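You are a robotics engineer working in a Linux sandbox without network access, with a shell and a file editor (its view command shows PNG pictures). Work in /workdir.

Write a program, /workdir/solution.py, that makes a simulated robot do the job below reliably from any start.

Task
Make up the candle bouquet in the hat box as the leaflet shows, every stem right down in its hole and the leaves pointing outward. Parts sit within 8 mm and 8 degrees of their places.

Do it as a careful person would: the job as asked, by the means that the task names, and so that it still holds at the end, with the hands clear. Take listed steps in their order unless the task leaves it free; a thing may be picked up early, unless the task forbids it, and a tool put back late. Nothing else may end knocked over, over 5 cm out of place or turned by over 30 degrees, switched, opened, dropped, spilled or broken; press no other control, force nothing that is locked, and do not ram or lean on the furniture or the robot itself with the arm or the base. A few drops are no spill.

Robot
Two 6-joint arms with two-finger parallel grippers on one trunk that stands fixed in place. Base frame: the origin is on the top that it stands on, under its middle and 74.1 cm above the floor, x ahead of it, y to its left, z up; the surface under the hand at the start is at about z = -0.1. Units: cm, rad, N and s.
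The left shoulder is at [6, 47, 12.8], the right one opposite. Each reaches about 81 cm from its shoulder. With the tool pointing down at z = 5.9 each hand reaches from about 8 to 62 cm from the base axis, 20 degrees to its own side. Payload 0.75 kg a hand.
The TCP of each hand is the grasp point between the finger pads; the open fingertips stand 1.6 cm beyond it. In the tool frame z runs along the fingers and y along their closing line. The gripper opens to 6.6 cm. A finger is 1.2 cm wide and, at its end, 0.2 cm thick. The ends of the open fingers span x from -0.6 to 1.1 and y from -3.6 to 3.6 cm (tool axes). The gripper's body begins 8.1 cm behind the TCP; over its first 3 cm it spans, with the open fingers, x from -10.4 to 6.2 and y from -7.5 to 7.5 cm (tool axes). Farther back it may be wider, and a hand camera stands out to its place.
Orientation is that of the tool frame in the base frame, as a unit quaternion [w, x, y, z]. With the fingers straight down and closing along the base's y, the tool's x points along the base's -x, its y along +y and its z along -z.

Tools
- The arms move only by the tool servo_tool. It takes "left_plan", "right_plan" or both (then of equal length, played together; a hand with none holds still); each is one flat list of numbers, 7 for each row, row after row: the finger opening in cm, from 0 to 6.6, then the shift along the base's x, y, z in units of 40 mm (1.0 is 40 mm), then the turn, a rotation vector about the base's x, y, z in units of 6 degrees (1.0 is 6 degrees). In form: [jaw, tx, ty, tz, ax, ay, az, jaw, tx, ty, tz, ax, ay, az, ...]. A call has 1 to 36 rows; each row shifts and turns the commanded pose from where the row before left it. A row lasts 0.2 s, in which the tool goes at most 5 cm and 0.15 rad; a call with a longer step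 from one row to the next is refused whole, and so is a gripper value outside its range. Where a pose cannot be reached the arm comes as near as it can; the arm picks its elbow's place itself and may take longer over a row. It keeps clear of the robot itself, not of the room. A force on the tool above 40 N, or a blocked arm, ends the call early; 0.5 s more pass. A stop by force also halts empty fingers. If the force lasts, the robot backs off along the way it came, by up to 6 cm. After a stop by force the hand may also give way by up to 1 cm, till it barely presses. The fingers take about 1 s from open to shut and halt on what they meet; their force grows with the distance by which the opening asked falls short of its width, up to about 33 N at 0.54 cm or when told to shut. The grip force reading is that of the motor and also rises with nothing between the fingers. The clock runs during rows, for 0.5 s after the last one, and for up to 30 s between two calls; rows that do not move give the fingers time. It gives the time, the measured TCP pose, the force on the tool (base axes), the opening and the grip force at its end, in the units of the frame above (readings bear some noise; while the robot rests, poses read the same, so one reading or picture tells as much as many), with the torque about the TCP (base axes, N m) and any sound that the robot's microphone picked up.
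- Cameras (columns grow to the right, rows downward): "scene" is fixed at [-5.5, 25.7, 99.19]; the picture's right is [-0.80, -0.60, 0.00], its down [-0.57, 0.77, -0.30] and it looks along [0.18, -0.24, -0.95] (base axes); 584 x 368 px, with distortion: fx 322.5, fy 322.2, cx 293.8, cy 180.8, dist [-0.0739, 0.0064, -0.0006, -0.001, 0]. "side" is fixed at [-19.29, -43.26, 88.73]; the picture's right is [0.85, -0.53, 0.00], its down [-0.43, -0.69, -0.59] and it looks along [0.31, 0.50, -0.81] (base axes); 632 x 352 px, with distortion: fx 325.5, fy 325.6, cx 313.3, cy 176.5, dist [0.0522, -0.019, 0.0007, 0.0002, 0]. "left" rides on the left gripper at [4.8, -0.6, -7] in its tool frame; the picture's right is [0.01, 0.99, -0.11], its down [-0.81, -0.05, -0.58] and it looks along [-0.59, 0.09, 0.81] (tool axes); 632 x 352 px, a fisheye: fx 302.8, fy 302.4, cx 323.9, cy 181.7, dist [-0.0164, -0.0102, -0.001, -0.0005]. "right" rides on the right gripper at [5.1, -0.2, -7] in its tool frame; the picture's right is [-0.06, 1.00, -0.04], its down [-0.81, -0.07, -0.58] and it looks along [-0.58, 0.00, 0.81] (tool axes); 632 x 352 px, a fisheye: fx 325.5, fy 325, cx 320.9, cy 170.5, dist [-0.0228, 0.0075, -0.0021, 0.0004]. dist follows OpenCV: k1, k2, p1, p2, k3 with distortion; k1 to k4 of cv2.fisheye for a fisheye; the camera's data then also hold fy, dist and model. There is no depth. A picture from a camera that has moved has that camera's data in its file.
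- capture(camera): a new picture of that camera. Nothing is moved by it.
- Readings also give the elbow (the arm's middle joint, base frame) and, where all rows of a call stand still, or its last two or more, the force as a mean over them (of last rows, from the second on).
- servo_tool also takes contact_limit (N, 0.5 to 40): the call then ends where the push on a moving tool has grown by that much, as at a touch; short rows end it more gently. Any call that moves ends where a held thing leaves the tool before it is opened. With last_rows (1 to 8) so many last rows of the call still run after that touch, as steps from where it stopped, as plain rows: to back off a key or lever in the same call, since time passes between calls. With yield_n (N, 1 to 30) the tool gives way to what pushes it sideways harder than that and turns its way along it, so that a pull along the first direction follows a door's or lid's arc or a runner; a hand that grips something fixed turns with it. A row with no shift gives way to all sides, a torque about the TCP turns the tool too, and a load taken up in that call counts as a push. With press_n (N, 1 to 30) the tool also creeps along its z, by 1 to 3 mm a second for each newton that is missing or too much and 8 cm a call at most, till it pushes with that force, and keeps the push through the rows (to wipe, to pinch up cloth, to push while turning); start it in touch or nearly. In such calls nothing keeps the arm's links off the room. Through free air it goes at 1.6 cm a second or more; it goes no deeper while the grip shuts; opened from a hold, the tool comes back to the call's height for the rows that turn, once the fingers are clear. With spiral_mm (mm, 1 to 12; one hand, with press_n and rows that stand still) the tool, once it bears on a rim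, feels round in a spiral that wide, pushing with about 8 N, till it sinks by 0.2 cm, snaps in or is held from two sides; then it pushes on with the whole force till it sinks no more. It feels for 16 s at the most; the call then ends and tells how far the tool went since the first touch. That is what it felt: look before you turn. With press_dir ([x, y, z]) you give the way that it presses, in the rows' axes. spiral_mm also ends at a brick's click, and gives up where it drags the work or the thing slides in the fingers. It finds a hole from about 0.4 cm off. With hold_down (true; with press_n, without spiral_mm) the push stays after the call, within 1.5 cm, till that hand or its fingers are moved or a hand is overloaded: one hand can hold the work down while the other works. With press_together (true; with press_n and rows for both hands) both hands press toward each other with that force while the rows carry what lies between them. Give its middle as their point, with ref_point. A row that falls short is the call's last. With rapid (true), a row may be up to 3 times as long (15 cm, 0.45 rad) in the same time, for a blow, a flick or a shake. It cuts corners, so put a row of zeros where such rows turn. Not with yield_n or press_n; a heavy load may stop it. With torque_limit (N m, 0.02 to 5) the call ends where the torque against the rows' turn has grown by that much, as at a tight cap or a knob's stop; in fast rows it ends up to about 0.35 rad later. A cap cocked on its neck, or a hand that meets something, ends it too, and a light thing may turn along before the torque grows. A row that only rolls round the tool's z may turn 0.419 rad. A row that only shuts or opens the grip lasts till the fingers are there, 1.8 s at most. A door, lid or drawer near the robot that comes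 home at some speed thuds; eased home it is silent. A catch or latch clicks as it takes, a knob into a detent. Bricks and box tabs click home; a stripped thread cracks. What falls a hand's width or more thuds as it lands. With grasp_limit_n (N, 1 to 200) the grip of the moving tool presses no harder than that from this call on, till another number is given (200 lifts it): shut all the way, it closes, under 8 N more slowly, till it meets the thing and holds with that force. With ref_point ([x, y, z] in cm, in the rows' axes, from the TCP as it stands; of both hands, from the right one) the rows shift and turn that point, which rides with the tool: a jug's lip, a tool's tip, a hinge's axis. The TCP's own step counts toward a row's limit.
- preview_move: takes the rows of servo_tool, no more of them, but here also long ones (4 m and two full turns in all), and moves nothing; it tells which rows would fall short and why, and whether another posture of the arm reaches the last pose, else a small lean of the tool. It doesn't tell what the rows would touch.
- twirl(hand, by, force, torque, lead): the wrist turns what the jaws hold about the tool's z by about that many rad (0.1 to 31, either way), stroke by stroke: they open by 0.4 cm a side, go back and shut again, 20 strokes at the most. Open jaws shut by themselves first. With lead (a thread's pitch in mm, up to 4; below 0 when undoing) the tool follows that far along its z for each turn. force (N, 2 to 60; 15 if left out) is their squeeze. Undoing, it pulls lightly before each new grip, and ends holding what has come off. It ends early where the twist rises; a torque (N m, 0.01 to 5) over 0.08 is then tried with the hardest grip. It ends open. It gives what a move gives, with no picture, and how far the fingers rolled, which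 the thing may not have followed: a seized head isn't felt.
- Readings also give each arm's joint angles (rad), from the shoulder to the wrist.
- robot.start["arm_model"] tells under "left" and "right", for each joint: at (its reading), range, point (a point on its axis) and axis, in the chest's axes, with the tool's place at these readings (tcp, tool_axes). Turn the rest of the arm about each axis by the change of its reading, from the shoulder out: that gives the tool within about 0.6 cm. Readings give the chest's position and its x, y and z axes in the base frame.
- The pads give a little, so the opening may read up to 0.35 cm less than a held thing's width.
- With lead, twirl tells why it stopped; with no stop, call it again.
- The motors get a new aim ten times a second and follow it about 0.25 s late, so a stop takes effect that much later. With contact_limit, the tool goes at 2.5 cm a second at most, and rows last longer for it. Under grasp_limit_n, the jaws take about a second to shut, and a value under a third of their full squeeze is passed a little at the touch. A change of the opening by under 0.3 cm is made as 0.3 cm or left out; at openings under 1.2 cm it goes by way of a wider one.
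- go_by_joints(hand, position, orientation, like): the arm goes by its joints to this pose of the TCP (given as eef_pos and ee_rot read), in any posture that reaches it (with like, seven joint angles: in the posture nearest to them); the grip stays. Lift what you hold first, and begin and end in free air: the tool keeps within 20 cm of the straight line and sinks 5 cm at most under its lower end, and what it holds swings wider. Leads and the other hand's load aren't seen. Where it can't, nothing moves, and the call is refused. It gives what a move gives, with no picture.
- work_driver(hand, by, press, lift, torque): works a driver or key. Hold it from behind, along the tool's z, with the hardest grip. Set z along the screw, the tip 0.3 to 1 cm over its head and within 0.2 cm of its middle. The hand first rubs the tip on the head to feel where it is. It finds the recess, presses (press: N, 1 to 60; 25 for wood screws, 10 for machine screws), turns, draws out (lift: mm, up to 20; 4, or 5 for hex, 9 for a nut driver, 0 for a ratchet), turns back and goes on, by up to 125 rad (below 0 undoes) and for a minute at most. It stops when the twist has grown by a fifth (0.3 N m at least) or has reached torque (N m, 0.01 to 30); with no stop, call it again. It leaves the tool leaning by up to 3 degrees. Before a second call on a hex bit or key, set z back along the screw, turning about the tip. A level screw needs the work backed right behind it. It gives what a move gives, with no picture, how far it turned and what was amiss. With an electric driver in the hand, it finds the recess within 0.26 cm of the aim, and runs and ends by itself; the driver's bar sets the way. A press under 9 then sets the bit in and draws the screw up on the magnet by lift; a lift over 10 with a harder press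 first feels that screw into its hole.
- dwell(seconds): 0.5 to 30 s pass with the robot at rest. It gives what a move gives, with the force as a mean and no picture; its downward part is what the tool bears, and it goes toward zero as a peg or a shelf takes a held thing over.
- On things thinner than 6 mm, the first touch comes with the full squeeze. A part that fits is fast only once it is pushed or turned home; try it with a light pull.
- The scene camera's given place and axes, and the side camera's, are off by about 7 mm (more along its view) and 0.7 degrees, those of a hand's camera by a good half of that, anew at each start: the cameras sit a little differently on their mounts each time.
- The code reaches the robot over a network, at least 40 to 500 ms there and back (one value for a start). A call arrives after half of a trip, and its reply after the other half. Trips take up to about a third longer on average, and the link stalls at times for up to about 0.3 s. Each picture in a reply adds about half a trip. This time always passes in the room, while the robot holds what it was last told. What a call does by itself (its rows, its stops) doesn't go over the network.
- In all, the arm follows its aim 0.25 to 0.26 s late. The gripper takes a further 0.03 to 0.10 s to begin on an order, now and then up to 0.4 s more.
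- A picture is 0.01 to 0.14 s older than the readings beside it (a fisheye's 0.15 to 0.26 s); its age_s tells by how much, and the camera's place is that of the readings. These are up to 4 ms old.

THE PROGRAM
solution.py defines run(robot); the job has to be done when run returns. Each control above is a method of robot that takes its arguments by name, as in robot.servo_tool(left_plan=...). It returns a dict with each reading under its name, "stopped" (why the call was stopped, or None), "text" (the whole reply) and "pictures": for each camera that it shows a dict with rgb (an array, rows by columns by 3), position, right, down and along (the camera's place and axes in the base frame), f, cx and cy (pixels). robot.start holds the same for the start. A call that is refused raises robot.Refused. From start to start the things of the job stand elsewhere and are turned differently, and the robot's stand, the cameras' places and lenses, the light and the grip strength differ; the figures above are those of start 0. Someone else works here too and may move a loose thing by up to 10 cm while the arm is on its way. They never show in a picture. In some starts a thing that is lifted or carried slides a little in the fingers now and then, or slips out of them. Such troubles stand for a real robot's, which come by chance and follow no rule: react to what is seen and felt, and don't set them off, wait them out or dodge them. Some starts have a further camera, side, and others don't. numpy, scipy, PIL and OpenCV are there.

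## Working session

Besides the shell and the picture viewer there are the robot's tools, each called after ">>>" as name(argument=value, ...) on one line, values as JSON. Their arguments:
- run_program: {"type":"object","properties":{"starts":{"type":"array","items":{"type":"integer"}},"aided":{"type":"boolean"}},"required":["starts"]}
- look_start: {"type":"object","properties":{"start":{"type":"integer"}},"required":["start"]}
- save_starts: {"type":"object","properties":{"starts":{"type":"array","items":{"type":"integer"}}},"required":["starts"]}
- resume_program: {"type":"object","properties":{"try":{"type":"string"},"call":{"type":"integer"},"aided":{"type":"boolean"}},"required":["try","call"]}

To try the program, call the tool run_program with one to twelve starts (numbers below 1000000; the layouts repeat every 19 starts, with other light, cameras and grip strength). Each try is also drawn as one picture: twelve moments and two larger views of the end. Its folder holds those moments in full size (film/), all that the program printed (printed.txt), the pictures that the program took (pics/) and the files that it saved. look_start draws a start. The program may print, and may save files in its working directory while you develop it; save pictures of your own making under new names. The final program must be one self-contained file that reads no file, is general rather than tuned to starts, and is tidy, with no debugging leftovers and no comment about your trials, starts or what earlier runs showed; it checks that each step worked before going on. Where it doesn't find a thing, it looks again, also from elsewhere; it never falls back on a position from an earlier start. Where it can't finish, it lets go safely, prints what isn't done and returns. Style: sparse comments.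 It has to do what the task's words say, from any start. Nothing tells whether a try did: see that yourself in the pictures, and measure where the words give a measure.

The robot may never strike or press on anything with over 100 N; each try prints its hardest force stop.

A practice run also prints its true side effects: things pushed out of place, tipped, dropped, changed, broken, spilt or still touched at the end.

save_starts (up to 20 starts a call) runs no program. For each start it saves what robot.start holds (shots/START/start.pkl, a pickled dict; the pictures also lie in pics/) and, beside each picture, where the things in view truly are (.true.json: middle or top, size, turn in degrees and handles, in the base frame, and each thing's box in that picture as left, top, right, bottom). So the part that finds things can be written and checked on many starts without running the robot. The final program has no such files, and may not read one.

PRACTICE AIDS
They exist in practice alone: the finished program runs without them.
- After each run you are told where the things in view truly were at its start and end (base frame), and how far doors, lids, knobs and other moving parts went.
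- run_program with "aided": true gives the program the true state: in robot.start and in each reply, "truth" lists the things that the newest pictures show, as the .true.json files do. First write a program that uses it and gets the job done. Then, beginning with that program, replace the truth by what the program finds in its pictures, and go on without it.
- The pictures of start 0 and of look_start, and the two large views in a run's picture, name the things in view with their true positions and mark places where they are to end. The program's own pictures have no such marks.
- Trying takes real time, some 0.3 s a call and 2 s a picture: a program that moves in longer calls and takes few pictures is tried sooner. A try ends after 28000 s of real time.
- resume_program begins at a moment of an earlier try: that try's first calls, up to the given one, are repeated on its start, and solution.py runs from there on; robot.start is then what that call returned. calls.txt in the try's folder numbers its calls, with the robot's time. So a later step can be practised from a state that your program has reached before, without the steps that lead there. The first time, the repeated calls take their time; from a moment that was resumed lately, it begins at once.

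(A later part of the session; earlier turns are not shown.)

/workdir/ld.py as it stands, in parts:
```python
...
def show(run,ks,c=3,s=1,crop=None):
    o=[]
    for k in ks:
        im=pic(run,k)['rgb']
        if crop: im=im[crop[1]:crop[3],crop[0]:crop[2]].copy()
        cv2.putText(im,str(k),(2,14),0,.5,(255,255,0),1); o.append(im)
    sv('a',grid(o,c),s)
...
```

View /workdir/v/a.png

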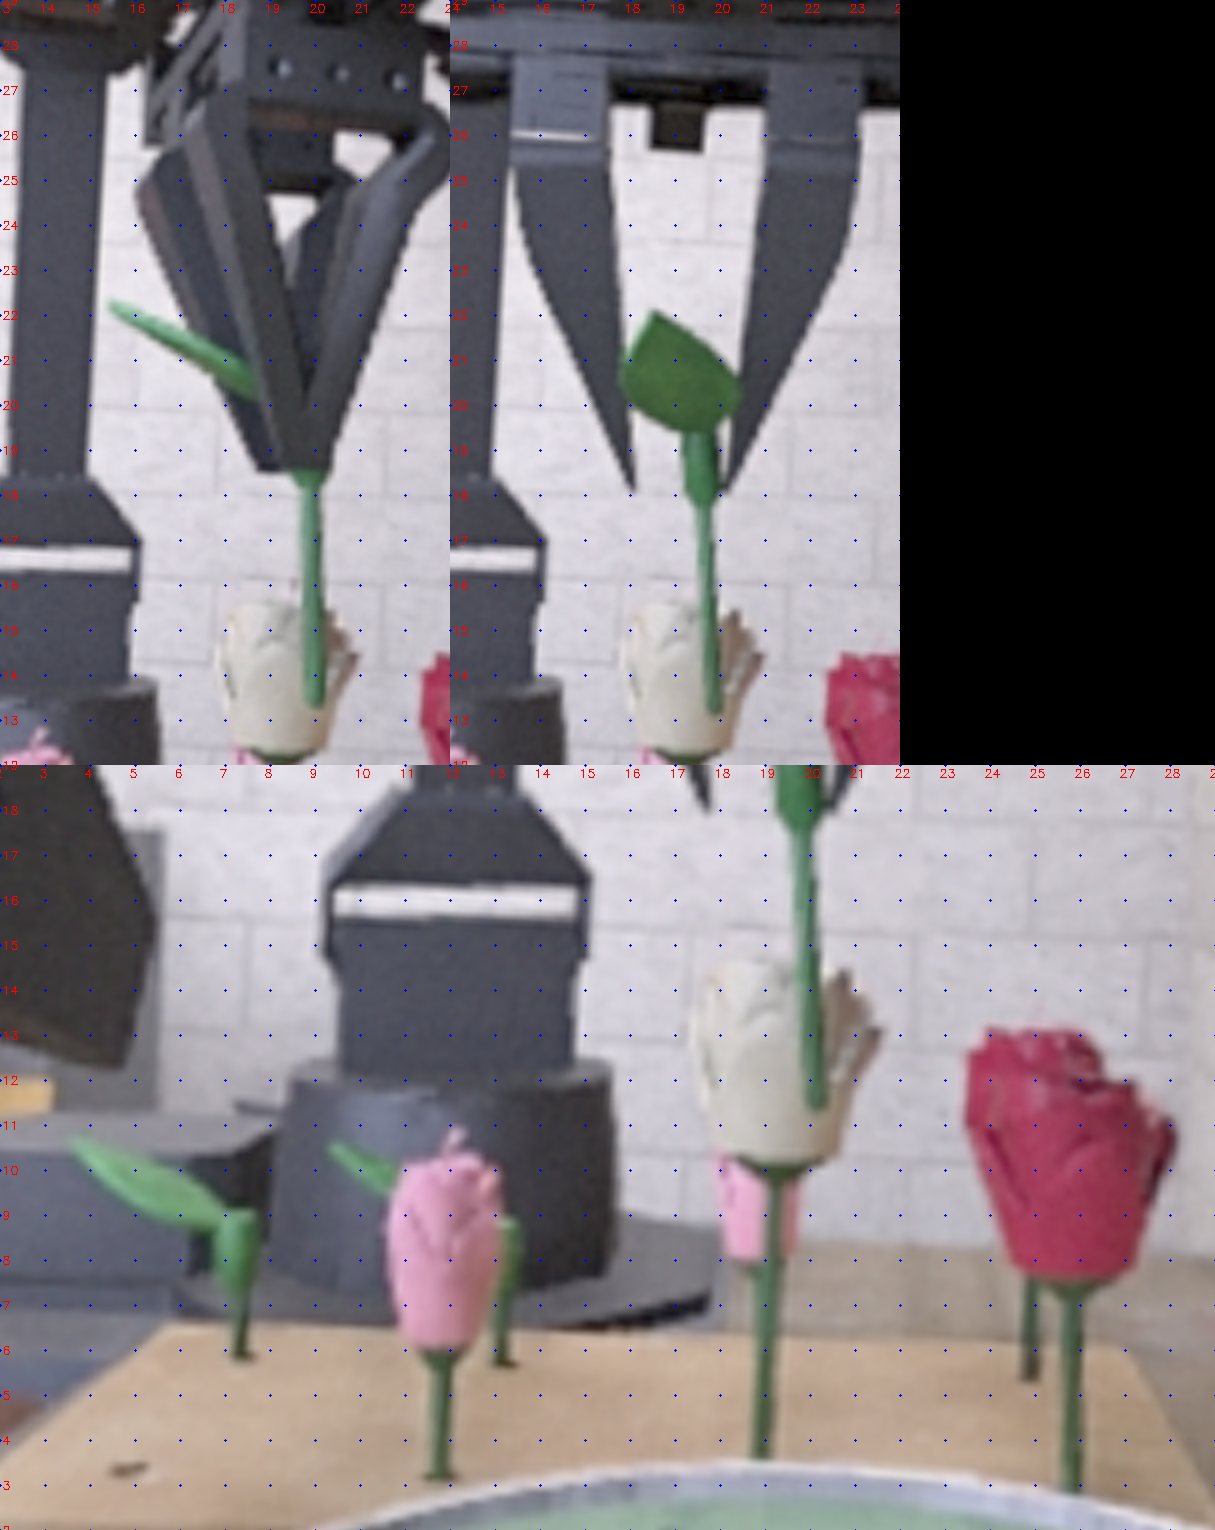

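```bash
cd /workdir; echo "def run(robot):
    robot.dwell(seconds=0.5)" > solution.py
```

```text
(no output)
```

>>> resume_program(try="007_start0", call=72, aided=true)

```text
start 0: the program ran to its end; ended at 133 s after 1 calls; force stops 0; side effects: posy leaf broken; posy leaf is still touched; picture: runs/008_start0/film.png
truly, at the start (base frame, cm): hat box middle [19.3, 0.1, 3.3], turned -95.0 degrees; wax leaf middle [2.5, 25.4, 5.0], turned -180.0 degrees; wax leaf middle [2.5, 17.4, 5.0], turned -180.0 degrees; wax leaf middle [9.5, 25.5, 5.0], turned -180.0 degrees; wax leaf middle [0.7, -21.7, 5.0], turned 175.0 degrees; wax leaf middle [0.0, -29.7, 5.0], turned 175.0 degrees; stem rosebud middle [11.6, 17.4, 5.9], turned 60.0 degrees; stem rosebud middle [18.6, 25.4, 6.0], turned 101.0 degrees; stem rosebud middle [9.7, -22.4, 6.0], turned -169.0 degrees; stem rosebud middle [8.9, -30.4, 5.9], turned -143.0 degrees; stem rosebud middle [16.7, -23.2, 6.0], turned -63.0 degrees; stem rose middle [23.9, -23.7, 7.0], turned 86.0 degrees; stem rose middle [25.6, 25.7, 7.1], turned 143.0 degrees; stem rose middle [25.5, 17.6, 7.1], turned -164.0 degrees; stem rose middle [15.9, -31.1, 7.0], turned -111.0 degrees; stem rose middle [22.9, -31.9, 7.0], turned -58.0 degrees
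truly, at the end (base frame, cm): hat box middle [19.3, 0.1, 3.3], turned -95.0 degrees; wax leaf middle [2.5, 25.6, 5.0], turned 180.0 degrees; wax leaf middle [22.1, 9.4, 11.0], turned 83.0 degrees; wax leaf middle [9.5, 25.6, 5.0], turned 180.0 degrees; wax leaf middle [0.7, -21.7, 5.0], turned 175.0 degrees; wax leaf middle [0.0, -29.7, 5.0], turned 175.0 degrees; stem rosebud middle [11.5, 17.5, 5.9], turned 60.0 degrees; stem rosebud middle [18.5, 25.6, 6.0], turned 101.0 degrees; stem rosebud middle [9.7, -22.4, 6.0], turned -169.0 degrees; stem rosebud middle [8.9, -30.4, 5.9], turned -143.0 degrees; stem rosebud middle [16.7, -23.2, 6.0], turned -63.0 degrees; stem rose middle [23.9, -23.7, 7.0], turned 86.0 degrees; stem rose middle [25.6, 25.7, 7.0], turned 143.0 degrees; stem rose middle [25.5, 17.7, 7.0], turned -164.0 degrees; stem rose middle [15.9, -31.1, 7.0], turned -111.0 degrees; stem rose middle [22.9, -31.9, 7.0], turned -58.0 degrees
```

```bash
cd /workdir && ls && ls runs src && cat src/a_core.py src/b_box.py
```

```text
cal.pkl
cam0.py
kin0.py
ld.py
m.py
m2.py
mhead.py
pics
runs
shots
solution.py
src
start0
t1.py
t10.py
t11.py
t12.py
t13.py
t14.py
t2.py
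t3.py
t4.py
t5.py
t6.py
t7.py
t8.py
t9.py
v
views.pkl
runs:
002_start1
003_start0
004_start0
004_start1
004_start9
005_start3
007_start0
008_start0

src:
a_core.py
b_box.py
c_arm.py
dev.py
x1.py
"""Make up the candle bouquet: leaves, white rose, red roses, then buds.

Each hand camera is first calibrated on the holes of the hat box and on its own fingertips.
Lengths are in cm and angles in rad.
"""
import itertools
from dataclasses import dataclass

import cv2
import numpy as np
from scipy import ndimage
from scipy.optimize import least_squares
from scipy.spatial.transform import Rotation

UP = np.array([0.0, 0.0, 1.0])
DEG = np.pi / 180

UPPER_ARM, FOREARM, HAND = np.array([5.955, 0.0, 30.0]), 30.0, 19.98
OPEN = 6.6
PAD_X, FINGERTIP_Z = 0.33, 1.6

# Holes of the box as (radius, angle): middle, inner ring, leaves, buds.
HOLES = np.array([(0.0, 0.0)] + [(radius, (first + 72 * k) * DEG)
                                 for radius, first in ((5.2, 0), (8.3, 0), (8.1, 36))
                                 for k in range(5)])
HOLE_KINDS = ["white rose"] + 5 * ["red rose"] + 5 * ["leaf"] + 5 * ["bud"]


class Trouble(Exception):
    """A step did not go as planned."""


# ---------------------------------------------------------------- geometry

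def rot_y(a):
    c, s = np.cos(a), np.sin(a)
    return np.array([[c, 0, s], [0, 1, 0], [-s, 0, c]])


def rot_z(a):
    c, s = np.cos(a), np.sin(a)
    return np.array([[c, -s, 0], [s, c, 0], [0, 0, 1]])


def turn(vector):
    return cv2.Rodrigues(np.array(vector, float))[0]


def turn_vector(rotation):
    return Rotation.from_matrix(rotation).as_rotvec()


def wrap(angle, period=2 * np.pi):
    return (angle + period / 2) % period - period / 2


def norm(v):
    return np.linalg.norm(v, axis=-1)


def unit(v):
    return v / norm(v)[..., None]


def bearing(v):
    return np.arctan2(v[..., 1], v[..., 0])


def level(angle):
    return np.stack([np.cos(angle), np.sin(angle), np.zeros_like(angle)], -1)


def hand_axes(side_angle, lean=0.0):
    """Fingers down, the camera toward side_angle, the wrist leaning that way by lean."""
    return rot_z(side_angle) @ rot_y(lean) @ np.diag([1.0, -1.0, -1.0])


# ---------------------------------------------------------------- pictures

class View:
    """A picture with its camera."""

    def __init__(self, picture):
        self.rgb = np.asarray(picture["rgb"], np.float32)
        self.place = np.array(picture["position"], float)
        axes = np.array([picture["right"], picture["down"], picture["along"]], float).T
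        self.axes = Rotation.from_matrix(axes).as_matrix()
        self.focal = np.array([picture["f"], picture.get("fy", picture["f"])])
        self.middle = np.array([picture["cx"], picture["cy"]])
        self.dist = np.array(picture.get("dist", np.zeros(5)), float)
        self.fisheye = picture.get("model") == "fisheye"
        self.clear = np.ones(self.rgb.shape[:2], np.float32)
        self.reading = self.tool = None

    def pixels(self, local):
        d = self.dist
        if self.fisheye:
            r = np.hypot(local[..., 0], local[..., 1]) + 1e-12
            t = np.arctan2(r, local[..., 2])
            t2 = np.minimum(t * t, 1.7)
            bent = t * (1 + t2 * (d[0] + t2 * (d[1] + t2 * (d[2] + t2 * d[3]))))
            flat = local[..., :2] * (bent / r)[..., None]
        else:
            x, y = local[..., 0] / local[..., 2], local[..., 1] / local[..., 2]
            r2 = x * x + y * y
            k = 1 + r2 * (d[0] + r2 * (d[1] + r2 * d[4]))
            flat = np.stack([x * k + 2 * d[2] * x * y + d[3] * (r2 + 2 * x * x),
                             y * k + d[2] * (r2 + 2 * y * y) + 2 * d[3] * x * y], -1)
        return flat * self.focal + self.middle

    def project(self, points):
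        return self.pixels((points - self.place) @ self.axes)

    def rays(self, pixels):
        flat = (np.asarray(pixels, float) - self.middle) / self.focal
        for _ in range(8):
            r = norm(flat)[..., None] + 1e-12
            local = np.concatenate([flat, r / np.tan(r) if self.fisheye else np.ones_like(r)], -1)
            flat = flat + (pixels - self.pixels(local)) / self.focal
        return unit(local) @ self.axes.T

    def at_height(self, pixels, z):
        rays = self.rays(pixels)
        return self.place + rays * ((z - self.place[2]) / rays[..., 2])[..., None]

    def shows(self, pixels):
        return sample(self.clear, pixels) > 0.99


def sample(image, pixels):
    """Bilinear values at pixels of any shape, zero outside the image."""
    flat = np.asarray(pixels, np.float32).reshape(-1, 2)
    count = len(flat)
    grid = np.zeros((count // 256 + 1, 256, 2), np.float32)
    grid.reshape(-1, 2)[:count] = flat
    values = cv2.remap(image, grid, None, cv2.INTER_LINEAR).reshape(-1, *image.shape[2:])
    return values[:count].reshape(np.shape(pixels)[:-1] + image.shape[2:])


def plane_grid(middle, half_x, half_y, step):
    x, y = np.meshgrid(np.arange(-half_x, half_x + 1e-6, step),
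                       np.arange(-half_y, half_y + 1e-6, step), indexing="ij")
    return middle + np.stack([x, y, np.zeros_like(x)], -1)


def blur(image, sigma):
    return cv2.GaussianBlur(np.asarray(image, np.float32), (0, 0), sigma)


def ring_mean(image, inner, outer):
    n = int(np.ceil(outer))
    r = np.hypot(*np.mgrid[-n:n + 1, -n:n + 1])
    kernel = ((r >= inner) & (r <= outer)).astype(np.float32)
    return cv2.filter2D(np.asarray(image, np.float32), -1, kernel / kernel.sum())


def peak(score):
    return np.unravel_index(np.argmax(score), score.shape)


def ramp(x, zero, one):
    return np.clip((x - zero) / (one - zero), 0, 1)


def tints(rgb):
    """Log ratios of red and of blue to green."""
    log = np.log(rgb + 6)
    return log[..., 0] - log[..., 1], log[..., 2] - log[..., 1]


def foam_likeness(rgb):
    red, blue = tints(rgb)
    return (ramp(red, -0.06, -0.14) * ramp(red, -0.62, -0.48) * ramp(blue, 0.02, -0.04)
            * ramp(blue, -0.6, -0.45) * ramp(rgb[..., 1], 60, 85))


# ---------------------------------------------------------------- the hat box

def hole_places(box):
    """The throats of the holes of a box given as (x, y, z, yaw)."""
    return box[:3] + HOLES[:, :1] * level(HOLES[:, 1] + box[3])


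def spot_box(view, z):
    """The middle of the green disc in a picture of the whole table."""
    grid = plane_grid(np.array([18.0, 0.0, z]), 30, 36, 0.25)
    foam = foam_likeness(sample(blur(view.rgb, 0.8), view.project(grid)))
    score = ring_mean(foam, 0, 38) - 0.5 * ring_mean(foam, 40, 48)
    best = peak(score)
    return grid[best] if score[best] > 0.2 else None


def free_holes(view, near):
    """Pixels of the dark round spots that have foam all round them."""
    step = 0.05
    grid = plane_grid(near[:3], 15, 15, step)
    pixels = view.project(grid)
    top = sample(view.rgb, pixels)
    light = blur(top[..., 1], 1.2)
    foam = (foam_likeness(blur(top, 2)) > 0.3) & view.shows(pixels)
    around = ring_mean(light, 12, 15) + 1
    spread = np.sqrt(np.maximum(ring_mean(light ** 2, 12, 15) - (around - 1) ** 2, 0)) / around
    dark = 1 - ring_mean(light, 0, 4) / around
    steep = unit(grid - view.place)[..., 2] < -0.62
    good = (dark > 0.3) & (ring_mean(foam, 12, 15) > 0.85) & (spread < 0.13) & steep
    found = []
    for i, j in np.argwhere(good & (dark == cv2.dilate(dark, np.ones((21, 21))))):
        if min(i, j) < 10 or max(i, j) >= len(grid) - 10:
            continue
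        window = np.s_[i - 9:i + 10, j - 9:j + 10]
        depth = 1 - light[window] / around[i, j]
        weight = ramp(depth / depth.max(), 0.45, 0.7)
        found.append(view.project(np.tensordot(weight, grid[window], 2) / weight.sum()))
    return np.array(found).reshape(-1, 2)


def match_holes(points, box, tolerance):
    """Lay the pattern of holes over points. Returns the box and each point's hole, or -1."""
    seen = points[:, 0] + 1j * points[:, 1]
    pattern = HOLES[:, 0] * np.exp(1j * HOLES[:, 1])
    i, j = np.triu_indices(len(seen), 1)
    a, b = np.nonzero(~np.eye(len(pattern), dtype=bool))
    alike = abs(abs(seen[i] - seen[j])[:, None] - abs(pattern[a] - pattern[b])) < tolerance
    pair, twin = np.nonzero(alike)
    if not len(pair):
        return box, np.full(len(seen), -1)
    i, j, a, b = i[pair], j[pair], a[twin], b[twin]
    yaw = np.angle((seen[i] - seen[j]) / (pattern[a] - pattern[b]))
    middle = (seen[i] + seen[j] - (pattern[a] + pattern[b]) * np.exp(1j * yaw)) / 2
    yaw = box[3] + wrap(yaw - box[3], 72 * DEG)
    laid = middle[:, None] + pattern * np.exp(1j * yaw)[:, None]
    gaps = abs(seen[None, :, None] - laid[:, None, :])
    moved = abs(middle - complex(*box[:2])) + 8 * abs(yaw - box[3])
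    best = np.argmin(np.minimum(gaps.min(2) / tolerance, 1).sum(1) + 0.1 * moved)
    index = np.where(gaps[best].min(1) < tolerance, gaps[best].argmin(1), -1)
    return np.array([middle[best].real, middle[best].imag, box[2], yaw[best]]), index
```

```bash
cd /workdir && cat src/c_arm.py src/x1.py src/dev.py ld.py
```

```text
# ---------------------------------------------------------------- the arms

def finger_edges(opening, sign):
    """Three edges that outline a fingertip for the hand camera, in the tool frame."""
    y = opening / 2
    return np.array([[(1.13, y + 0.83, 0.1), (0.83, y + 0.18, 1.6)],
                     [(0.83, y, 1.6), (-0.16, y, 1.6)],
                     [(-0.16, y, 1.6), (-1.23, y + 0.29, -1.4)]]) * (1, sign, 1)


def finger_hull(opening, sign):
    corners = [(x, opening / 2 + y, z)
               for z, xs, ys in ((1.6, (-0.2, 0.85), (0, 0.2)),
                                 (-3.0, (-1.8, 2.2), (0.3, 3.2)),
                                 (-6.5, (-2.4, 2.4), (0.1, 3.5)))
               for x in xs for y in ys]
    return np.array(corners) * (1, sign, 1)


class Arm:
    """One arm with its camera. Poses are true ones: readings plus the calibrated errors."""

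    def __init__(self, robot, side):
        self.robot, self.side = robot, side
        self.sign = 1 if side == "left" else -1
        model = robot.start["arm_model"][side]
        chest = np.array(robot.start["chest position"])
        self.shoulder = chest + model["point"][1]
        self.error = np.zeros(12)  # joint offsets, then the camera's shift and turn on its mount
        self.jaw = OPEN
        self.note(robot.start)
        view = View(robot.start["pictures"][side])
        axes = Rotation.from_matrix(np.array(model["tool_axes"]).T).as_matrix()
        self.mount = axes.T @ (view.place - chest - model["tcp"]), axes.T @ view.axes

    def forward(self, q):
        axes = rot_z(q[0]) @ rot_y(q[1])
        elbow = self.shoulder + axes @ UPPER_ARM
        axes = axes @ rot_y(q[2])
        wrist = elbow + FOREARM * axes[:, 2]
        axes = axes @ rot_z(q[3]) @ rot_y(q[4]) @ rot_z(q[5])
        return wrist + HAND * axes[:, 2], axes

    def inverse(self, place, axes):
        wrist = place - HAND * axes[:, 2] - self.shoulder
        d, upper = norm(wrist), norm(UPPER_ARM)
        crook = np.arctan2(UPPER_ARM[0], UPPER_ARM[2])
        at_shoulder = np.arccos(min((upper ** 2 + d * d - FOREARM ** 2) / (2 * upper * d), 1))
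        at_elbow = np.arccos(min((d * d - upper ** 2 - FOREARM ** 2) / (2 * upper * FOREARM), 1))
        q = [bearing(wrist), np.arccos(wrist[2] / d) - at_shoulder - crook, at_elbow + crook]
        m = (rot_z(q[0]) @ rot_y(q[1] + q[2])).T @ axes
        return np.array(q + [np.arctan2(m[1, 2], m[0, 2]), np.arccos(np.clip(m[2, 2], -1, 1)),
                             np.arctan2(m[2, 1], -m[2, 0])])

    def note(self, reply):
        q = np.delete(reply[self.side + "_joint angles"], 2)
        q[[0, 3, 5]] *= -self.sign
        # The place is read more finely than the joints are.
        place = self.forward(q)[0]
        slope = np.array([self.forward(q + 1e-5 * e)[0] - place for e in np.eye(6)]).T / 1e-5
        miss = reply[self.side + "_eef_pos"] - place
        self.reading = q + slope.T @ np.linalg.solve(slope @ slope.T + 60 * np.eye(3), miss)
        self.width = reply[self.side + "_grip_width"]
        self.force = np.array(reply[self.side + "_contact_force"])

    @property
    def joints(self):
        return self.reading + self.error[:6]

    @property
    def pose(self):
        return self.forward(self.joints)

    def camera_on_tool(self, error=None):
        error = self.error if error is None else error
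        return self.mount[0] + error[6:9], turn(error[9:12]) @ self.mount[1]

    def aim(self, view, error=None):
        """Give a picture of this hand its true camera pose."""
        error = self.error if error is None else error
        place, axes = view.tool = self.forward(view.reading + error[:6])
        offset, facing = self.camera_on_tool(error)
        view.place, view.axes = place + axes @ offset, axes @ facing
        return view

    def look(self):
        view = View(self.robot.capture(camera=self.side)["pictures"][self.side])
        axes = view.axes @ self.mount[1].T
        view.reading = (self.inverse(view.place - axes @ self.mount[0], axes) + self.reading) / 2
        place, axes = self.aim(view).tool
        for sign in (1, -1):
            hull = finger_hull(self.width, sign)
            hull = (hull[:, None] + hull[None]).reshape(-1, 3) / 2
            outline = cv2.convexHull(view.project(place + hull @ axes.T).round().astype(np.int32))
            cv2.fillConvexPoly(view.clear, outline, 0)
        view.clear = cv2.erode(view.clear, np.ones((5, 5)))
        return view

    def send(self, rows, **options):
        for first in range(0, len(rows), 36):
            plan = [float(value) for row in rows[first:first + 36] for value in row]
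            reply = self.robot.servo_tool(**{self.side + "_plan": plan}, **options)
            self.note(reply)
            if reply["stopped"]:
                raise Trouble(reply["stopped"])

    def follow(self, path, step, rest=1):
        """Run along path(0..1), which gives true joint angles, easing in and out."""
        count = 1
        while True:
            share = np.linspace(0, 1, count + 1)
            share -= 0.7 * np.sin(2 * np.pi * share) / (2 * np.pi)
            poses = [self.forward(path(s) - self.error[:6]) for s in share]
            shifts = np.diff([place for place, _ in poses], axis=0)
            turns = np.array([turn_vector(b[1] @ a[1].T) for a, b in zip(poses, poses[1:])])
            excess = max(norm(shifts).max() / step, norm(turns).max() / 0.145)
            if excess <= 1:
                break
            count = max(count + 1, int(count * excess))
        rows = [[self.jaw, *shift / 4, *swing / (6 * DEG)] for shift, swing in zip(shifts, turns)]
        self.send(rows + rest * [[self.jaw] + 6 * [0]])

    def swing(self, place, axes, step=4.0):
        start, end = self.joints, self.inverse(place, axes)
        self.follow(lambda s: start + s * (end - start), step)

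    def slide(self, place, axes, step=1.5, rest=1):
        here, facing = self.pose
        swing = turn_vector(axes @ facing.T)
        self.follow(lambda s: self.inverse(here + s * (place - here), turn(s * swing) @ facing),
                    step, rest)

    def settle(self, place, axes, point=np.zeros(3), across=0.1, height=0.25, tries=6):
        """Nudge the hand, against the joints' friction, until a point of it is where it belongs."""
        goal = place + axes @ point
        for _ in range(tries):
            here, facing = self.pose
            miss = goal - here - facing @ point
            swing = turn_vector(axes @ facing.T)
            askew = norm(swing) > 1.0 * DEG
            if norm(miss[:2]) < across and abs(miss[2]) < height and not askew:
                return True
            wanted = turn(0.8 * askew * swing) @ facing
            self.slide(here + (facing - wanted) @ point + 0.85 * miss, wanted, rest=0)
        return False

    def set_jaw(self, opening, **options):
        self.jaw = opening
        self.send(3 * [[opening] + 6 * [0]], **options)

    def find_fingertips(self, views, error):
        """Where the open fingertips show, as (point in the tool frame, pixel) pairs."""
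        image = blur(np.mean([view.rgb[..., 1] for view in views], 0), 0.7)
        offset, facing = self.camera_on_tool(error)
        share = np.linspace(0.1, 0.9, 9)[:, None, None]
        found = []
        for sign in (1, -1):
            edges = finger_edges(OPEN, sign)
            rim = views[0].pixels((edges[:, 0] * (1 - share) + edges[:, 1] * share - offset) @ facing)
            outward = unit(rim[-1] - rim[0])[:, ::-1] * (-sign, sign)
            shift = np.zeros(2)
            for reach, step, gap in ((45, 1.0, 2.0), (1.5, 0.1, 1.0)):
                shifts = shift + plane_grid(np.zeros(3), reach, reach, step)[..., :2]
                at = shifts[:, :, None, None] + rim
                contrast = sample(image, at + gap * outward) - sample(image, at - gap * outward)
                shift = shifts[peak(contrast.sum((2, 3)))]
            found.append((edges[1].mean(0), rim[4, 1] + shift))
        return found

    def calibrate(self, sightings, box, fingertips=()):
        """Fit the arm's errors and the box to sightings (view, pixels, holes)."""
        spread = np.array(6 * [0.035] + 3 * [0.4] + 3 * [0.008] + [5, 5, 1, 1])
        spread[1:3] = 0.012
        guess = np.r_[np.zeros(12), box]

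        def misses(x):
            holes = hole_places(x[12:])
            offset, facing = self.camera_on_tool(x)
            return ([self.aim(view, x).project(holes[index]) - pixels
                     for view, pixels, index in sightings]
                    + [2 * (sightings[0][0].pixels((point - offset) @ facing) - pixel)
                       for point, pixel in fingertips])

        fit = least_squares(lambda x: np.concatenate([0.5 * (x - guess) / spread]
                                                     + [m.ravel() for m in misses(x)]),
                            np.r_[self.error, box], loss="soft_l1", x_scale=spread, max_nfev=40)
        self.error = fit.x[:12]
        return fit.x[12:], max(np.median(norm(m)) for m in misses(fit.x))

def reachable(arm, place, axes):
    q = arm.inverse(place, axes)
    return q[2] > 0.65 and q[4] < 2.05 and abs(q[5]) < 2.9

def calibrate(arm, box):
    sightings = []
    toward = bearing(arm.shoulder - box[:3])
    for roll, height, lean in ((0, 15, 0), (0, 17, 20), (1.2, 8, 0), (2.3, 11, -5), (0, 7, 12), (-1.2, 13, 5), (-2.3, 8, 0)):
        axes = hand_axes(toward + roll, lean * DEG)
        place = box[:3] + height * UP + ((height + 7) * np.tan((20 + lean) * DEG) - 5) * level(np.array(toward + roll))
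        place[0] = max(place[0], 13)
        while not reachable(arm, place, axes):
            axes = turn(2 * DEG * level(np.array(toward + np.pi / 2))) @ axes
            place = place + 0.3 * level(np.array(toward))
        arm.swing(place, axes)
        view = arm.look()
        pixels = free_holes(view, box)
        box, index = match_holes(view.at_height(pixels, box[2]), box, 1.0)
        sightings.append((view, pixels[index >= 0], index[index >= 0]))
        box, worst = arm.calibrate(sightings, box)
        log(len(pixels), (index >= 0).sum(), box, worst)
    for k in range(2):
        tips = arm.find_fingertips([s[0] for s in sightings], arm.error)
        box, worst = arm.calibrate(sightings, box, tips)
        log(tips, box, worst, arm.error[:6] / DEG, arm.error[6:9], arm.error[9:] / DEG)
    t = np.array([t for t in arm.robot.start['truth'] if t['name'] == 'hat box'][0]['centre'])
    d = bearing(t - arm.shoulder) - bearing(box[:3] - arm.shoulder)
    arm.error[0] += d
    box = np.r_[arm.shoulder + rot_z(d) @ (box[:3] - arm.shoulder), box[3] + d]
    log('box', box, t)
    return box

def run(robot):
    L, R = arms = [Arm(robot, s) for s in ('left', 'right')]
    def park(a):
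        a.swing(np.array([30, 33. * a.sign, 27]), hand_axes(np.pi - a.sign * .5))
    for a in arms:
        a.slide(np.r_[a.pose[0][:2], 27], a.pose[1]); park(a)
    scene = lambda: View(robot.capture(camera='scene')['pictures']['scene'])
    box = np.r_[spot_box(scene(), 5.7), 0]
    log(box)
    calibrate(R, box); R.swing(np.array([20, -10., 24]), hand_axes(-1.8)); park(R)
    box = calibrate(L, box); L.swing(np.array([20, 10., 24]), hand_axes(1.8))
    R.swing(np.array([19, -13., 22]), hand_axes(-np.pi / 2, 45 * DEG))
    R.slide(np.array([19, -13., 17.5]), hand_axes(-np.pi / 2, 55 * DEG))
    H = hole_places(box)
    def truth(near):
        scene()
        t = min(robot.truth, key=lambda t: norm(np.array(t['centre']) - near) + 100 * (t['name'] == 'hat box')); log('   truth', t, [t['centre'] for t in robot.truth if t['name'] == 'hat box'])
    for name, xy, z, side, hole, side2, w, force in [('leaf', (4.55, 17.4), 6.6, 0., 7, box[3] + 72 * DEG - np.pi + .5, 2.5, 12), ('rose', (25.5, 17.6), 10.8, 2., 2, 1.2, 5.4, 12), ('bud', (11.6, 17.4), 8.8, 1.7, 12, 1.8, 3.6, 200), ('white', (18.55, 17.5), 12.8, 1.8, 0, 0.3, 5.4, 12)]:
        A = hand_axes(side); g = np.array([PAD_X, 0, .8]); P = np.array([*xy, z]) - A @ g
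        L.jaw = OPEN if 'leaf' != name else 4
        L.swing(np.r_[P[:2], 24], A); L.slide(P + 6 * UP, A); L.settle(P + 6 * UP, A); L.look()
        L.slide(P + .5 * UP, A); log(name, 'settled', L.settle(P, A, height=.15), L.pose[0] - P); L.look()
        L.set_jaw(0, grasp_limit_n=force); log('width', L.width, L.pose[0] - P, L.force); L.look(); truth(P - 4 * UP)
        tip = L.pose[1].T @ (np.array([*xy, .5]) - L.pose[0])
        L.slide(P + 7 * UP, A); log('up', L.width, L.pose[0] - P, L.force); L.look(); truth(P + 3 * UP)
        L.slide(np.r_[P[:2], 16 + z], A)
        A = hand_axes(0.3)
        L.swing(np.array([19, 7, 16 + z]), A); L.slide(np.array([19, 7, 20 if name == 'leaf' else 25.]), A); L.look(); R.look(); keep('show', name, L.pose, tip); log('tip', tip, L.pose[0] + L.pose[1] @ tip); truth(L.pose[0] - 4 * UP)
        L.swing(L.pose[0], hand_axes(np.pi / 2)); R.look(); keep('show', name, L.pose, tip)
        A = hand_axes(side2); P = H[hole] - A @ tip
        L.swing(P + 8 * UP, A); L.slide(P + 3 * UP, A); L.settle(P + 2.5 * UP, A, tip); L.look()
        L.slide(P + 1.0 * UP, A); log('settled', L.settle(P + .8 * UP, A, tip)); L.look(); R.look()
        for k in range(7):
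            L.slide(L.pose[0] - .7 * UP, L.pose[1]); log('in', L.pose[0] + L.pose[1] @ tip - H[hole], L.force, L.width)
            if k == 2: L.look(); truth(H[hole])
            if L.force[2] > 9 or (name == 'rose' and k == 3): break
        truth(H[hole])
        L.set_jaw(w); L.look(); L.slide(np.r_[L.pose[0][:2], 22], A); truth(H[hole]); L.look(); R.look()
    park(L); R.look(); R.slide(np.array([19, -13., 22]), hand_axes(-np.pi / 2, 35 * DEG)); R.look(); park(R)


# ================================================================ development harness
import pickle as _pickle, traceback as _tb, time as _time
np.set_printoptions(suppress=True, precision=2, linewidth=200)
_LOG = {'calls': [], 'views': [], 'txt': [], 'obj': [], 'np': 0}
def log(*a):
    _LOG['txt'].append('[%d p%d] ' % (len(_LOG['calls']), _LOG.get('np', 0) - 1) + ' '.join(str(round(float(x), 2)) if isinstance(x, (float, np.floating)) else str(x) for x in a))
def keep(tag, *a):
    import copy
    _LOG['obj'].append((tag, _LOG.get('np', 0) - 1, copy.deepcopy(a)))
class _Rec:
    def __init__(s, robot): s.r = robot; s.start = robot.start; s.Refused = robot.Refused; s.truth = robot.start.get('truth'); s.keys = set(robot.start)
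    def __getattr__(s, name):
        def f(**k):
            r = getattr(s.r, name)(**k)
            d = {a: b for a, b in r.items() if a not in ('pictures', 'text')}
            d['pictures'] = {c: {a: b for a, b in p.items() if a != 'rgb'} for c, p in r['pictures'].items()}
            _LOG['np'] = _LOG.get('np', 0) + len(r['pictures'])
            _LOG['calls'].append((name, k, d))
            if r.get('truth'): s.truth = r['truth']
            odd = {a: b for a, b in r.items() if a not in s.keys and 'allow a turn' not in a and a not in ('taken', 'stops so far') and 'so far' not in a}
            if (odd or r['stopped']) and name != 'preview_move': log('ODD', odd, r['stopped'])
            return r
        return f
_look = Arm.look
def _look2(self):
    v = _look(self)
    _LOG['views'].append((_LOG['np'] - 1, self.side, v.place, v.axes, v.tool, self.width, v.reading, self.error.copy()))
    return v
Arm.look = _look2
_run = run
def run(robot):
    t = _time.time(); c = _time.process_time()
    _LOG['start'] = {a: b for a, b in robot.start.items()}
    try:
        _run(_Rec(robot))
    except Exception:
        log(_tb.format_exc()); print(_tb.format_exc()[-600:])
    log('real', _time.time() - t, 'cpu', _time.process_time() - c)
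    if not getattr(robot, '__dict__', {}).get('offline'):
        _pickle.dump(_LOG, open('log.pkl', 'wb')); open('log.txt', 'w').write('\n'.join(_LOG['txt']) + '\n')
import pickle, json, numpy as np, cv2, glob
def st(i): return pickle.load(open(f'shots/{i}/start.pkl','rb'))
def tr(i):
    out=[]
    for f in glob.glob(f'shots/{i}/pics/*.true.json'):
        for t in json.load(open(f))['things']:
            if not any(t['name']==o['name'] and t.get('centre')==o.get('centre') for o in out): out.append(t)
    return out
def sv(n,rgb,s=1):
    if s!=1: rgb=cv2.resize(rgb,None,fx=s,fy=s,interpolation=cv2.INTER_CUBIC)
    cv2.imwrite(f'/workdir/v/{n}.png',rgb[...,::-1] if rgb.ndim==3 else rgb)
def grid(ims,c):
    h=max(i.shape[0] for i in ims); w=max(i.shape[1] for i in ims)
    r=(len(ims)+c-1)//c
    o=np.zeros((r*h,c*w,3),np.uint8)
    for k,i in enumerate(ims): o[k//c*h:k//c*h+i.shape[0],k%c*w:k%c*w+i.shape[1]]=i if i.ndim==3 else i[...,None]
    return o
import os
def pics(run):
    d=glob.glob(f'/workdir/runs/{run}*')[0] if not os.path.isdir(f'/workdir/runs/{run}') else f'/workdir/runs/{run}'
    return sorted([f for f in glob.glob(d+'/pics/*.png') if int(os.path.basename(f).split('_')[0])>0],key=lambda f:int(os.path.basename(f).split('_')[0]))
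def pic(run,k):
    f=pics(run)[k]; p=json.load(open(f[:-3]+'json')); p['rgb']=cv2.imread(f)[...,::-1].copy(); return p
def show(run,ks,c=3,s=1,crop=None):
    o=[]
    for k in ks:
        im=pic(run,k)['rgb']
        if crop: im=im[crop[1]:crop[3],crop[0]:crop[2]].copy()
        cv2.putText(im,str(k),(2,14),0,.5,(255,255,0),1); o.append(im)
    sv('a',grid(o,c),s)
def rlog(run):
    d=glob.glob(f'/workdir/runs/{run}*')[0] if not os.path.isdir(f'/workdir/runs/{run}') else f'/workdir/runs/{run}'
    return pickle.load(open(d+'/log.pkl','rb'))
def rview(S,run,k,L=None):
    L=L or rlog(run); v=S.View(pic(run,k))
    for r in L['views']:
        if r[0]==k: v.side,v.place,v.axes,v.tool,v.width,v.reading,v.error=r[1:]
    return v
```

View /workdir/start0/pics/000_scene.png

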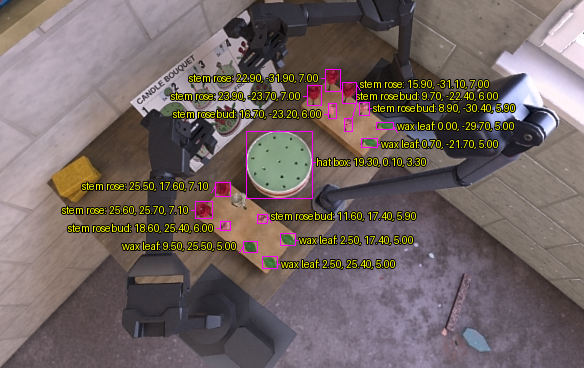

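```bash
cd /workdir && cat runs/007_start0/log.txt | cut -c1-330 | tail -50; sed -n 44,80p runs/007_start0/calls.txt | cut -c1-150; cat start0/pics/000_scene.true.json 2>/dev/null | head -c 1500; ls shots/0/pics
```

```text
[15 p5] 10 10 [18.79  0.03  5.78 -0.11] 0.43
[17 p6] 12 12 [18.83 -0.01  5.63 -0.11] 0.46
[19 p7] 9 9 [18.84  0.01  5.64 -0.11] 0.52
[19 p7] [(array([0.33, 3.3 , 1.6 ]), array([426.01, 117.25])), (array([ 0.33, -3.3 ,  1.6 ]), array([230.58, 131.45]))] [18.87  0.02  5.78 -0.11] 0.65 [0.   0.1  0.43 0.04 0.8  0.71] [ 0.06 -0.04 -0.8 ] [-0.11 -0.08 -0.05]
[19 p7] [(array([0.33, 3.3 , 1.6 ]), array([425.96, 117.18])), (array([ 0.33, -3.3 ,  1.6 ]), array([230.65, 131.22]))] [18.87  0.02  5.8  -0.11] 0.66 [0.   0.11 0.41 0.04 0.81 0.76] [ 0.05 -0.04 -0.81] [-0.12 -0.08 -0.09]
[19 p7] box [19.25 -0.08  5.8  -0.12] [19.3  0.1  3.3]
[23 p8] 12 12 [20.14 -0.49  6.01 -0.1 ] 0.16
[25 p9] 12 12 [19.93 -0.33  6.   -0.11] 0.25
[27 p10] 7 7 [19.49 -0.55  5.89 -0.11] 0.26
[29 p11] 10 10 [19.42 -0.58  6.11 -0.11] 0.26
[31 p12] 10 10 [19.37 -0.56  6.05 -0.11] 0.35
[33 p13] 14 14 [19.35 -0.53  6.03 -0.11] 0.3
[35 p14] 10 10 [19.35 -0.54  6.05 -0.11] 0.34
[35 p14] [(array([0.33, 3.3 , 1.6 ]), array([421.62, 133.35])), (array([ 0.33, -3.3 ,  1.6 ]), array([224.38, 141.93]))] [19.34 -0.53  6.02 -0.11] 0.33 [ 0.   -0.03 -0.4  -3.19 -1.76  0.48] [ 0.04 -0.44  0.09] [-0.1  -0.42  0.13]
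[35 p14] [(array([0.33, 3.3 , 1.6 ]), array([421.57, 133.45])), (array([ 0.33, -3.3 ,  1.6 ]), array([224.23, 141.92]))] [19.34 -0.53  6.01 -0.11] 0.32 [-0.   -0.04 -0.39 -3.18 -1.77  0.5 ] [ 0.04 -0.44  0.09] [-0.08 -0.42  0.1 ]
[35 p14] box [19.47 -0.5   6.01 -0.11] [19.3  0.1  3.3]
[48 p15] leaf settled True [ 0.03 -0.04  0.09]
[50 p16] ODD {'left_mean force': [-0.27, -0.13, 2.83], 'right_mean force': [0.45, 0.28, 2.61]} None
[50 p16] width 2.14 [-0.07 -0.   -0.05] [-1.4  1.   4.3]
[52 p18]    truth {'name': 'wax leaf', 'centre': [2.6, 17.8, 5.0], 'size': [5.1, 2.9, 9.1], 'yaw': 171.0, 'tilt': 2, 'foot_top_z': [0.4, 9.6]} [[19.3, 0.1, 3.3]]
[53 p18] up 1.97 [0.03 0.34 5.81] [-0.8  0.9 -3. ]
[55 p20]    truth {'name': 'wax leaf', 'centre': [2.6, 18.0, 11.0], 'size': [5.1, 2.9, 9.1], 'yaw': 167.0, 'tilt': 3, 'foot_top_z': [6.3, 15.6]} [[19.3, 0.1, 3.3]]
[60 p22] tip [ 0.39 -0.06  6.85] [19.46  6.95 13.65]
[61 p23]    truth {'name': 'wax leaf', 'centre': [17.6, 6.8, 18.3], 'size': [5.1, 2.9, 9.1], 'yaw': -175.0, 'tilt': 5, 'foot_top_z': [13.6, 23.0]} [[19.3, 0.1, 3.3]]
[69 p25] settled True
[72 p27] in [-0.04  0.06  0.38] [ 1.4 -5.   1.1] 1.94
[73 p27] in [ 0.    0.03 -0.04] [ 1.  -3.9  7. ] 1.9
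[74 p27] in [ 0.18  0.03 -0.55] [ 2.3 -4.7  2.5] 1.7
[76 p29]    truth {'name': 'wax leaf', 'centre': [20.8, 13.0, 6.1], 'size': [5.1, 2.9, 9.1], 'yaw': 157.0, 'tilt': 116, 'foot_top_z': [2.7, 9.5]} [[19.3, 0.1, 3.3]]
[77 p29] ODD {'stopped in row 1 (left hand)': 'the held thing left the tool; the commanded pose is now the measured one'} stopped in row 1 (left hand): the held thing left the tool; the commanded pose is now the measured one
[77 p29] Traceback (most recent call last):
  File "solution.py", line 535, in run
    _run(_Rec(robot))
    ~~~~^^^^^^^^^^^^^
  File "solution.py", line 493, in run
    L.slide(L.pose[0] - .7 * UP, L.pose[1]); log('in', L.pose[0] + L.pose[1] @ tip - H[hole], L.force, L.width)
    ~~~~~~~^^^^^^^^^^^^^^^^^^^^^^^^^^^^^^^^
  File "solution.py", line 368, in slide
    self.follow(lambda s: self.inverse(here + s * (place - here), turn(s * swing) @ facing),
    ~~~~~~~~~~~^^^^^^^^^^^^^^^^^^^^^^^^^^^^^^^^^^^^^^^^^^^^^^^^^^^^^^^^^^^^^^^^^^^^^^^^^^^^^
                step, rest)
                ^^^^^^^^^^^
  File "solution.py", line 359, in follow
    self.send(rows + rest * [[self.jaw] + 6 * [0]])
    ~~~~~~~~~^^^^^^^^^^^^^^^^^^^^^^^^^^^^^^^^^^^^^^
  File "solution.py", line 343, in send
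    raise Trouble(reply["stopped"])
<run_path>.Trouble: stopped in row 1 (left hand): the held thing left the tool; the commanded pose is now the measured one

[77 p29] real 117.06 cpu 2.7
44 97.2 s servo_tool
45 97.3 s capture
46 99.4 s servo_tool
47 100.1 s servo_tool
48 100.9 s servo_tool
49 101.0 s capture
50 103.4 s servo_tool
51 103.5 s capture
52 103.6 s capture
53 106.1 s servo_tool
54 106.1 s capture
55 106.3 s capture
56 109.3 s servo_tool
57 111.7 s servo_tool
58 113.3 s servo_tool
59 113.4 s capture
60 113.5 s capture
61 113.6 s capture
62 117.4 s servo_tool
63 117.5 s capture
64 125.3 s servo_tool
65 126.5 s servo_tool
66 128.5 s servo_tool
67 129.3 s servo_tool
68 129.4 s capture
69 130.4 s servo_tool
70 130.5 s capture
71 130.6 s capture
72 131.6 s servo_tool
73 132.6 s servo_tool
74 133.6 s servo_tool
75 133.7 s capture
76 133.8 s capture
77 134.8 s servo_tool
000_left.json
000_left.png
000_left.true.json
000_right.json
000_right.png
000_right.true.json
000_scene.json
000_scene.png
000_scene.true.json
000_side.json
000_side.png
000_side.true.json
```

```bash
cd /workdir && cat solution.py | head -20; ls runs/008_start0; cat runs/008_start0/printed.txt | cut -c1-600; cat runs/007_start0/printed.txt | tail -8 | cut -c1-900; ls runs/007_start0; cat shots/0/pics/000_scene.true.json | head -c 900
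```

```text
def run(robot):
    robot.dwell(seconds=0.5)
calls.txt
film
film.png
printed.txt
solution.py
                ^^^^^^^^^^^
  File "solution.py", line 359, in follow
    self.send(rows + rest * [[self.jaw] + 6 * [0]])
    ~~~~~~~~~^^^^^^^^^^^^^^^^^^^^^^^^^^^^^^^^^^^^^^
  File "solution.py", line 343, in send
    raise Trouble(reply["stopped"])
<run_path>.Trouble: stopped in row 1 (left hand): the held thing left the tool; the commanded pose is now the measured one

calls.txt
film
film.png
log.pkl
log.txt
pics
printed.txt
solution.py
{"time_s": 0.0, "things": [{"name": "hat box", "centre": [19.3, 0.1, 3.3], "size": [20.1, 20.1, 6.8], "yaw": -95.0, "tilt": 0, "foot_top_z": [-0.1, 6.7], "box": [246, 131, 312, 198]}, {"name": "wax leaf", "centre": [2.5, 25.4, 5.0], "size": [5.1, 2.9, 9.1], "yaw": -180.0, "tilt": 2, "foot_top_z": [0.4, 9.6], "box": [262, 256, 277, 268]}, {"name": "wax leaf", "centre": [2.5, 17.4, 5.0], "size": [5.1, 2.9, 9.1], "yaw": -180.0, "tilt": 2, "foot_top_z": [0.4, 9.6], "box": [280, 233, 295, 245]}, {"name": "wax leaf", "centre": [9.5, 25.5, 5.0], "size": [5.1, 2.9, 9.1], "yaw": -180.0, "tilt": 2, "foot_top_z": [0.4, 9.6], "box": [243, 241, 257, 252]}, {"name": "wax leaf", "centre": [0.7, -21.7, 5.0], "size": [5.1, 2.9, 9.1], "yaw": 175.0, "tilt": 2, "foot_top_z": [0.4, 9.6], "box": [361, 138, 377, 147]}, {"name": "wax leaf", "centre": [0.0, -29.7, 5.0], "size": [5.1, 2.9, 9.1], "yaw": 175.0, "ti
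```

```bash
cd /workdir && python -c "
from ld import *
show('007_start0',[15,16,17,19,21,22,26,27,28],3,0.85)
"
```

```text
(no output)
```

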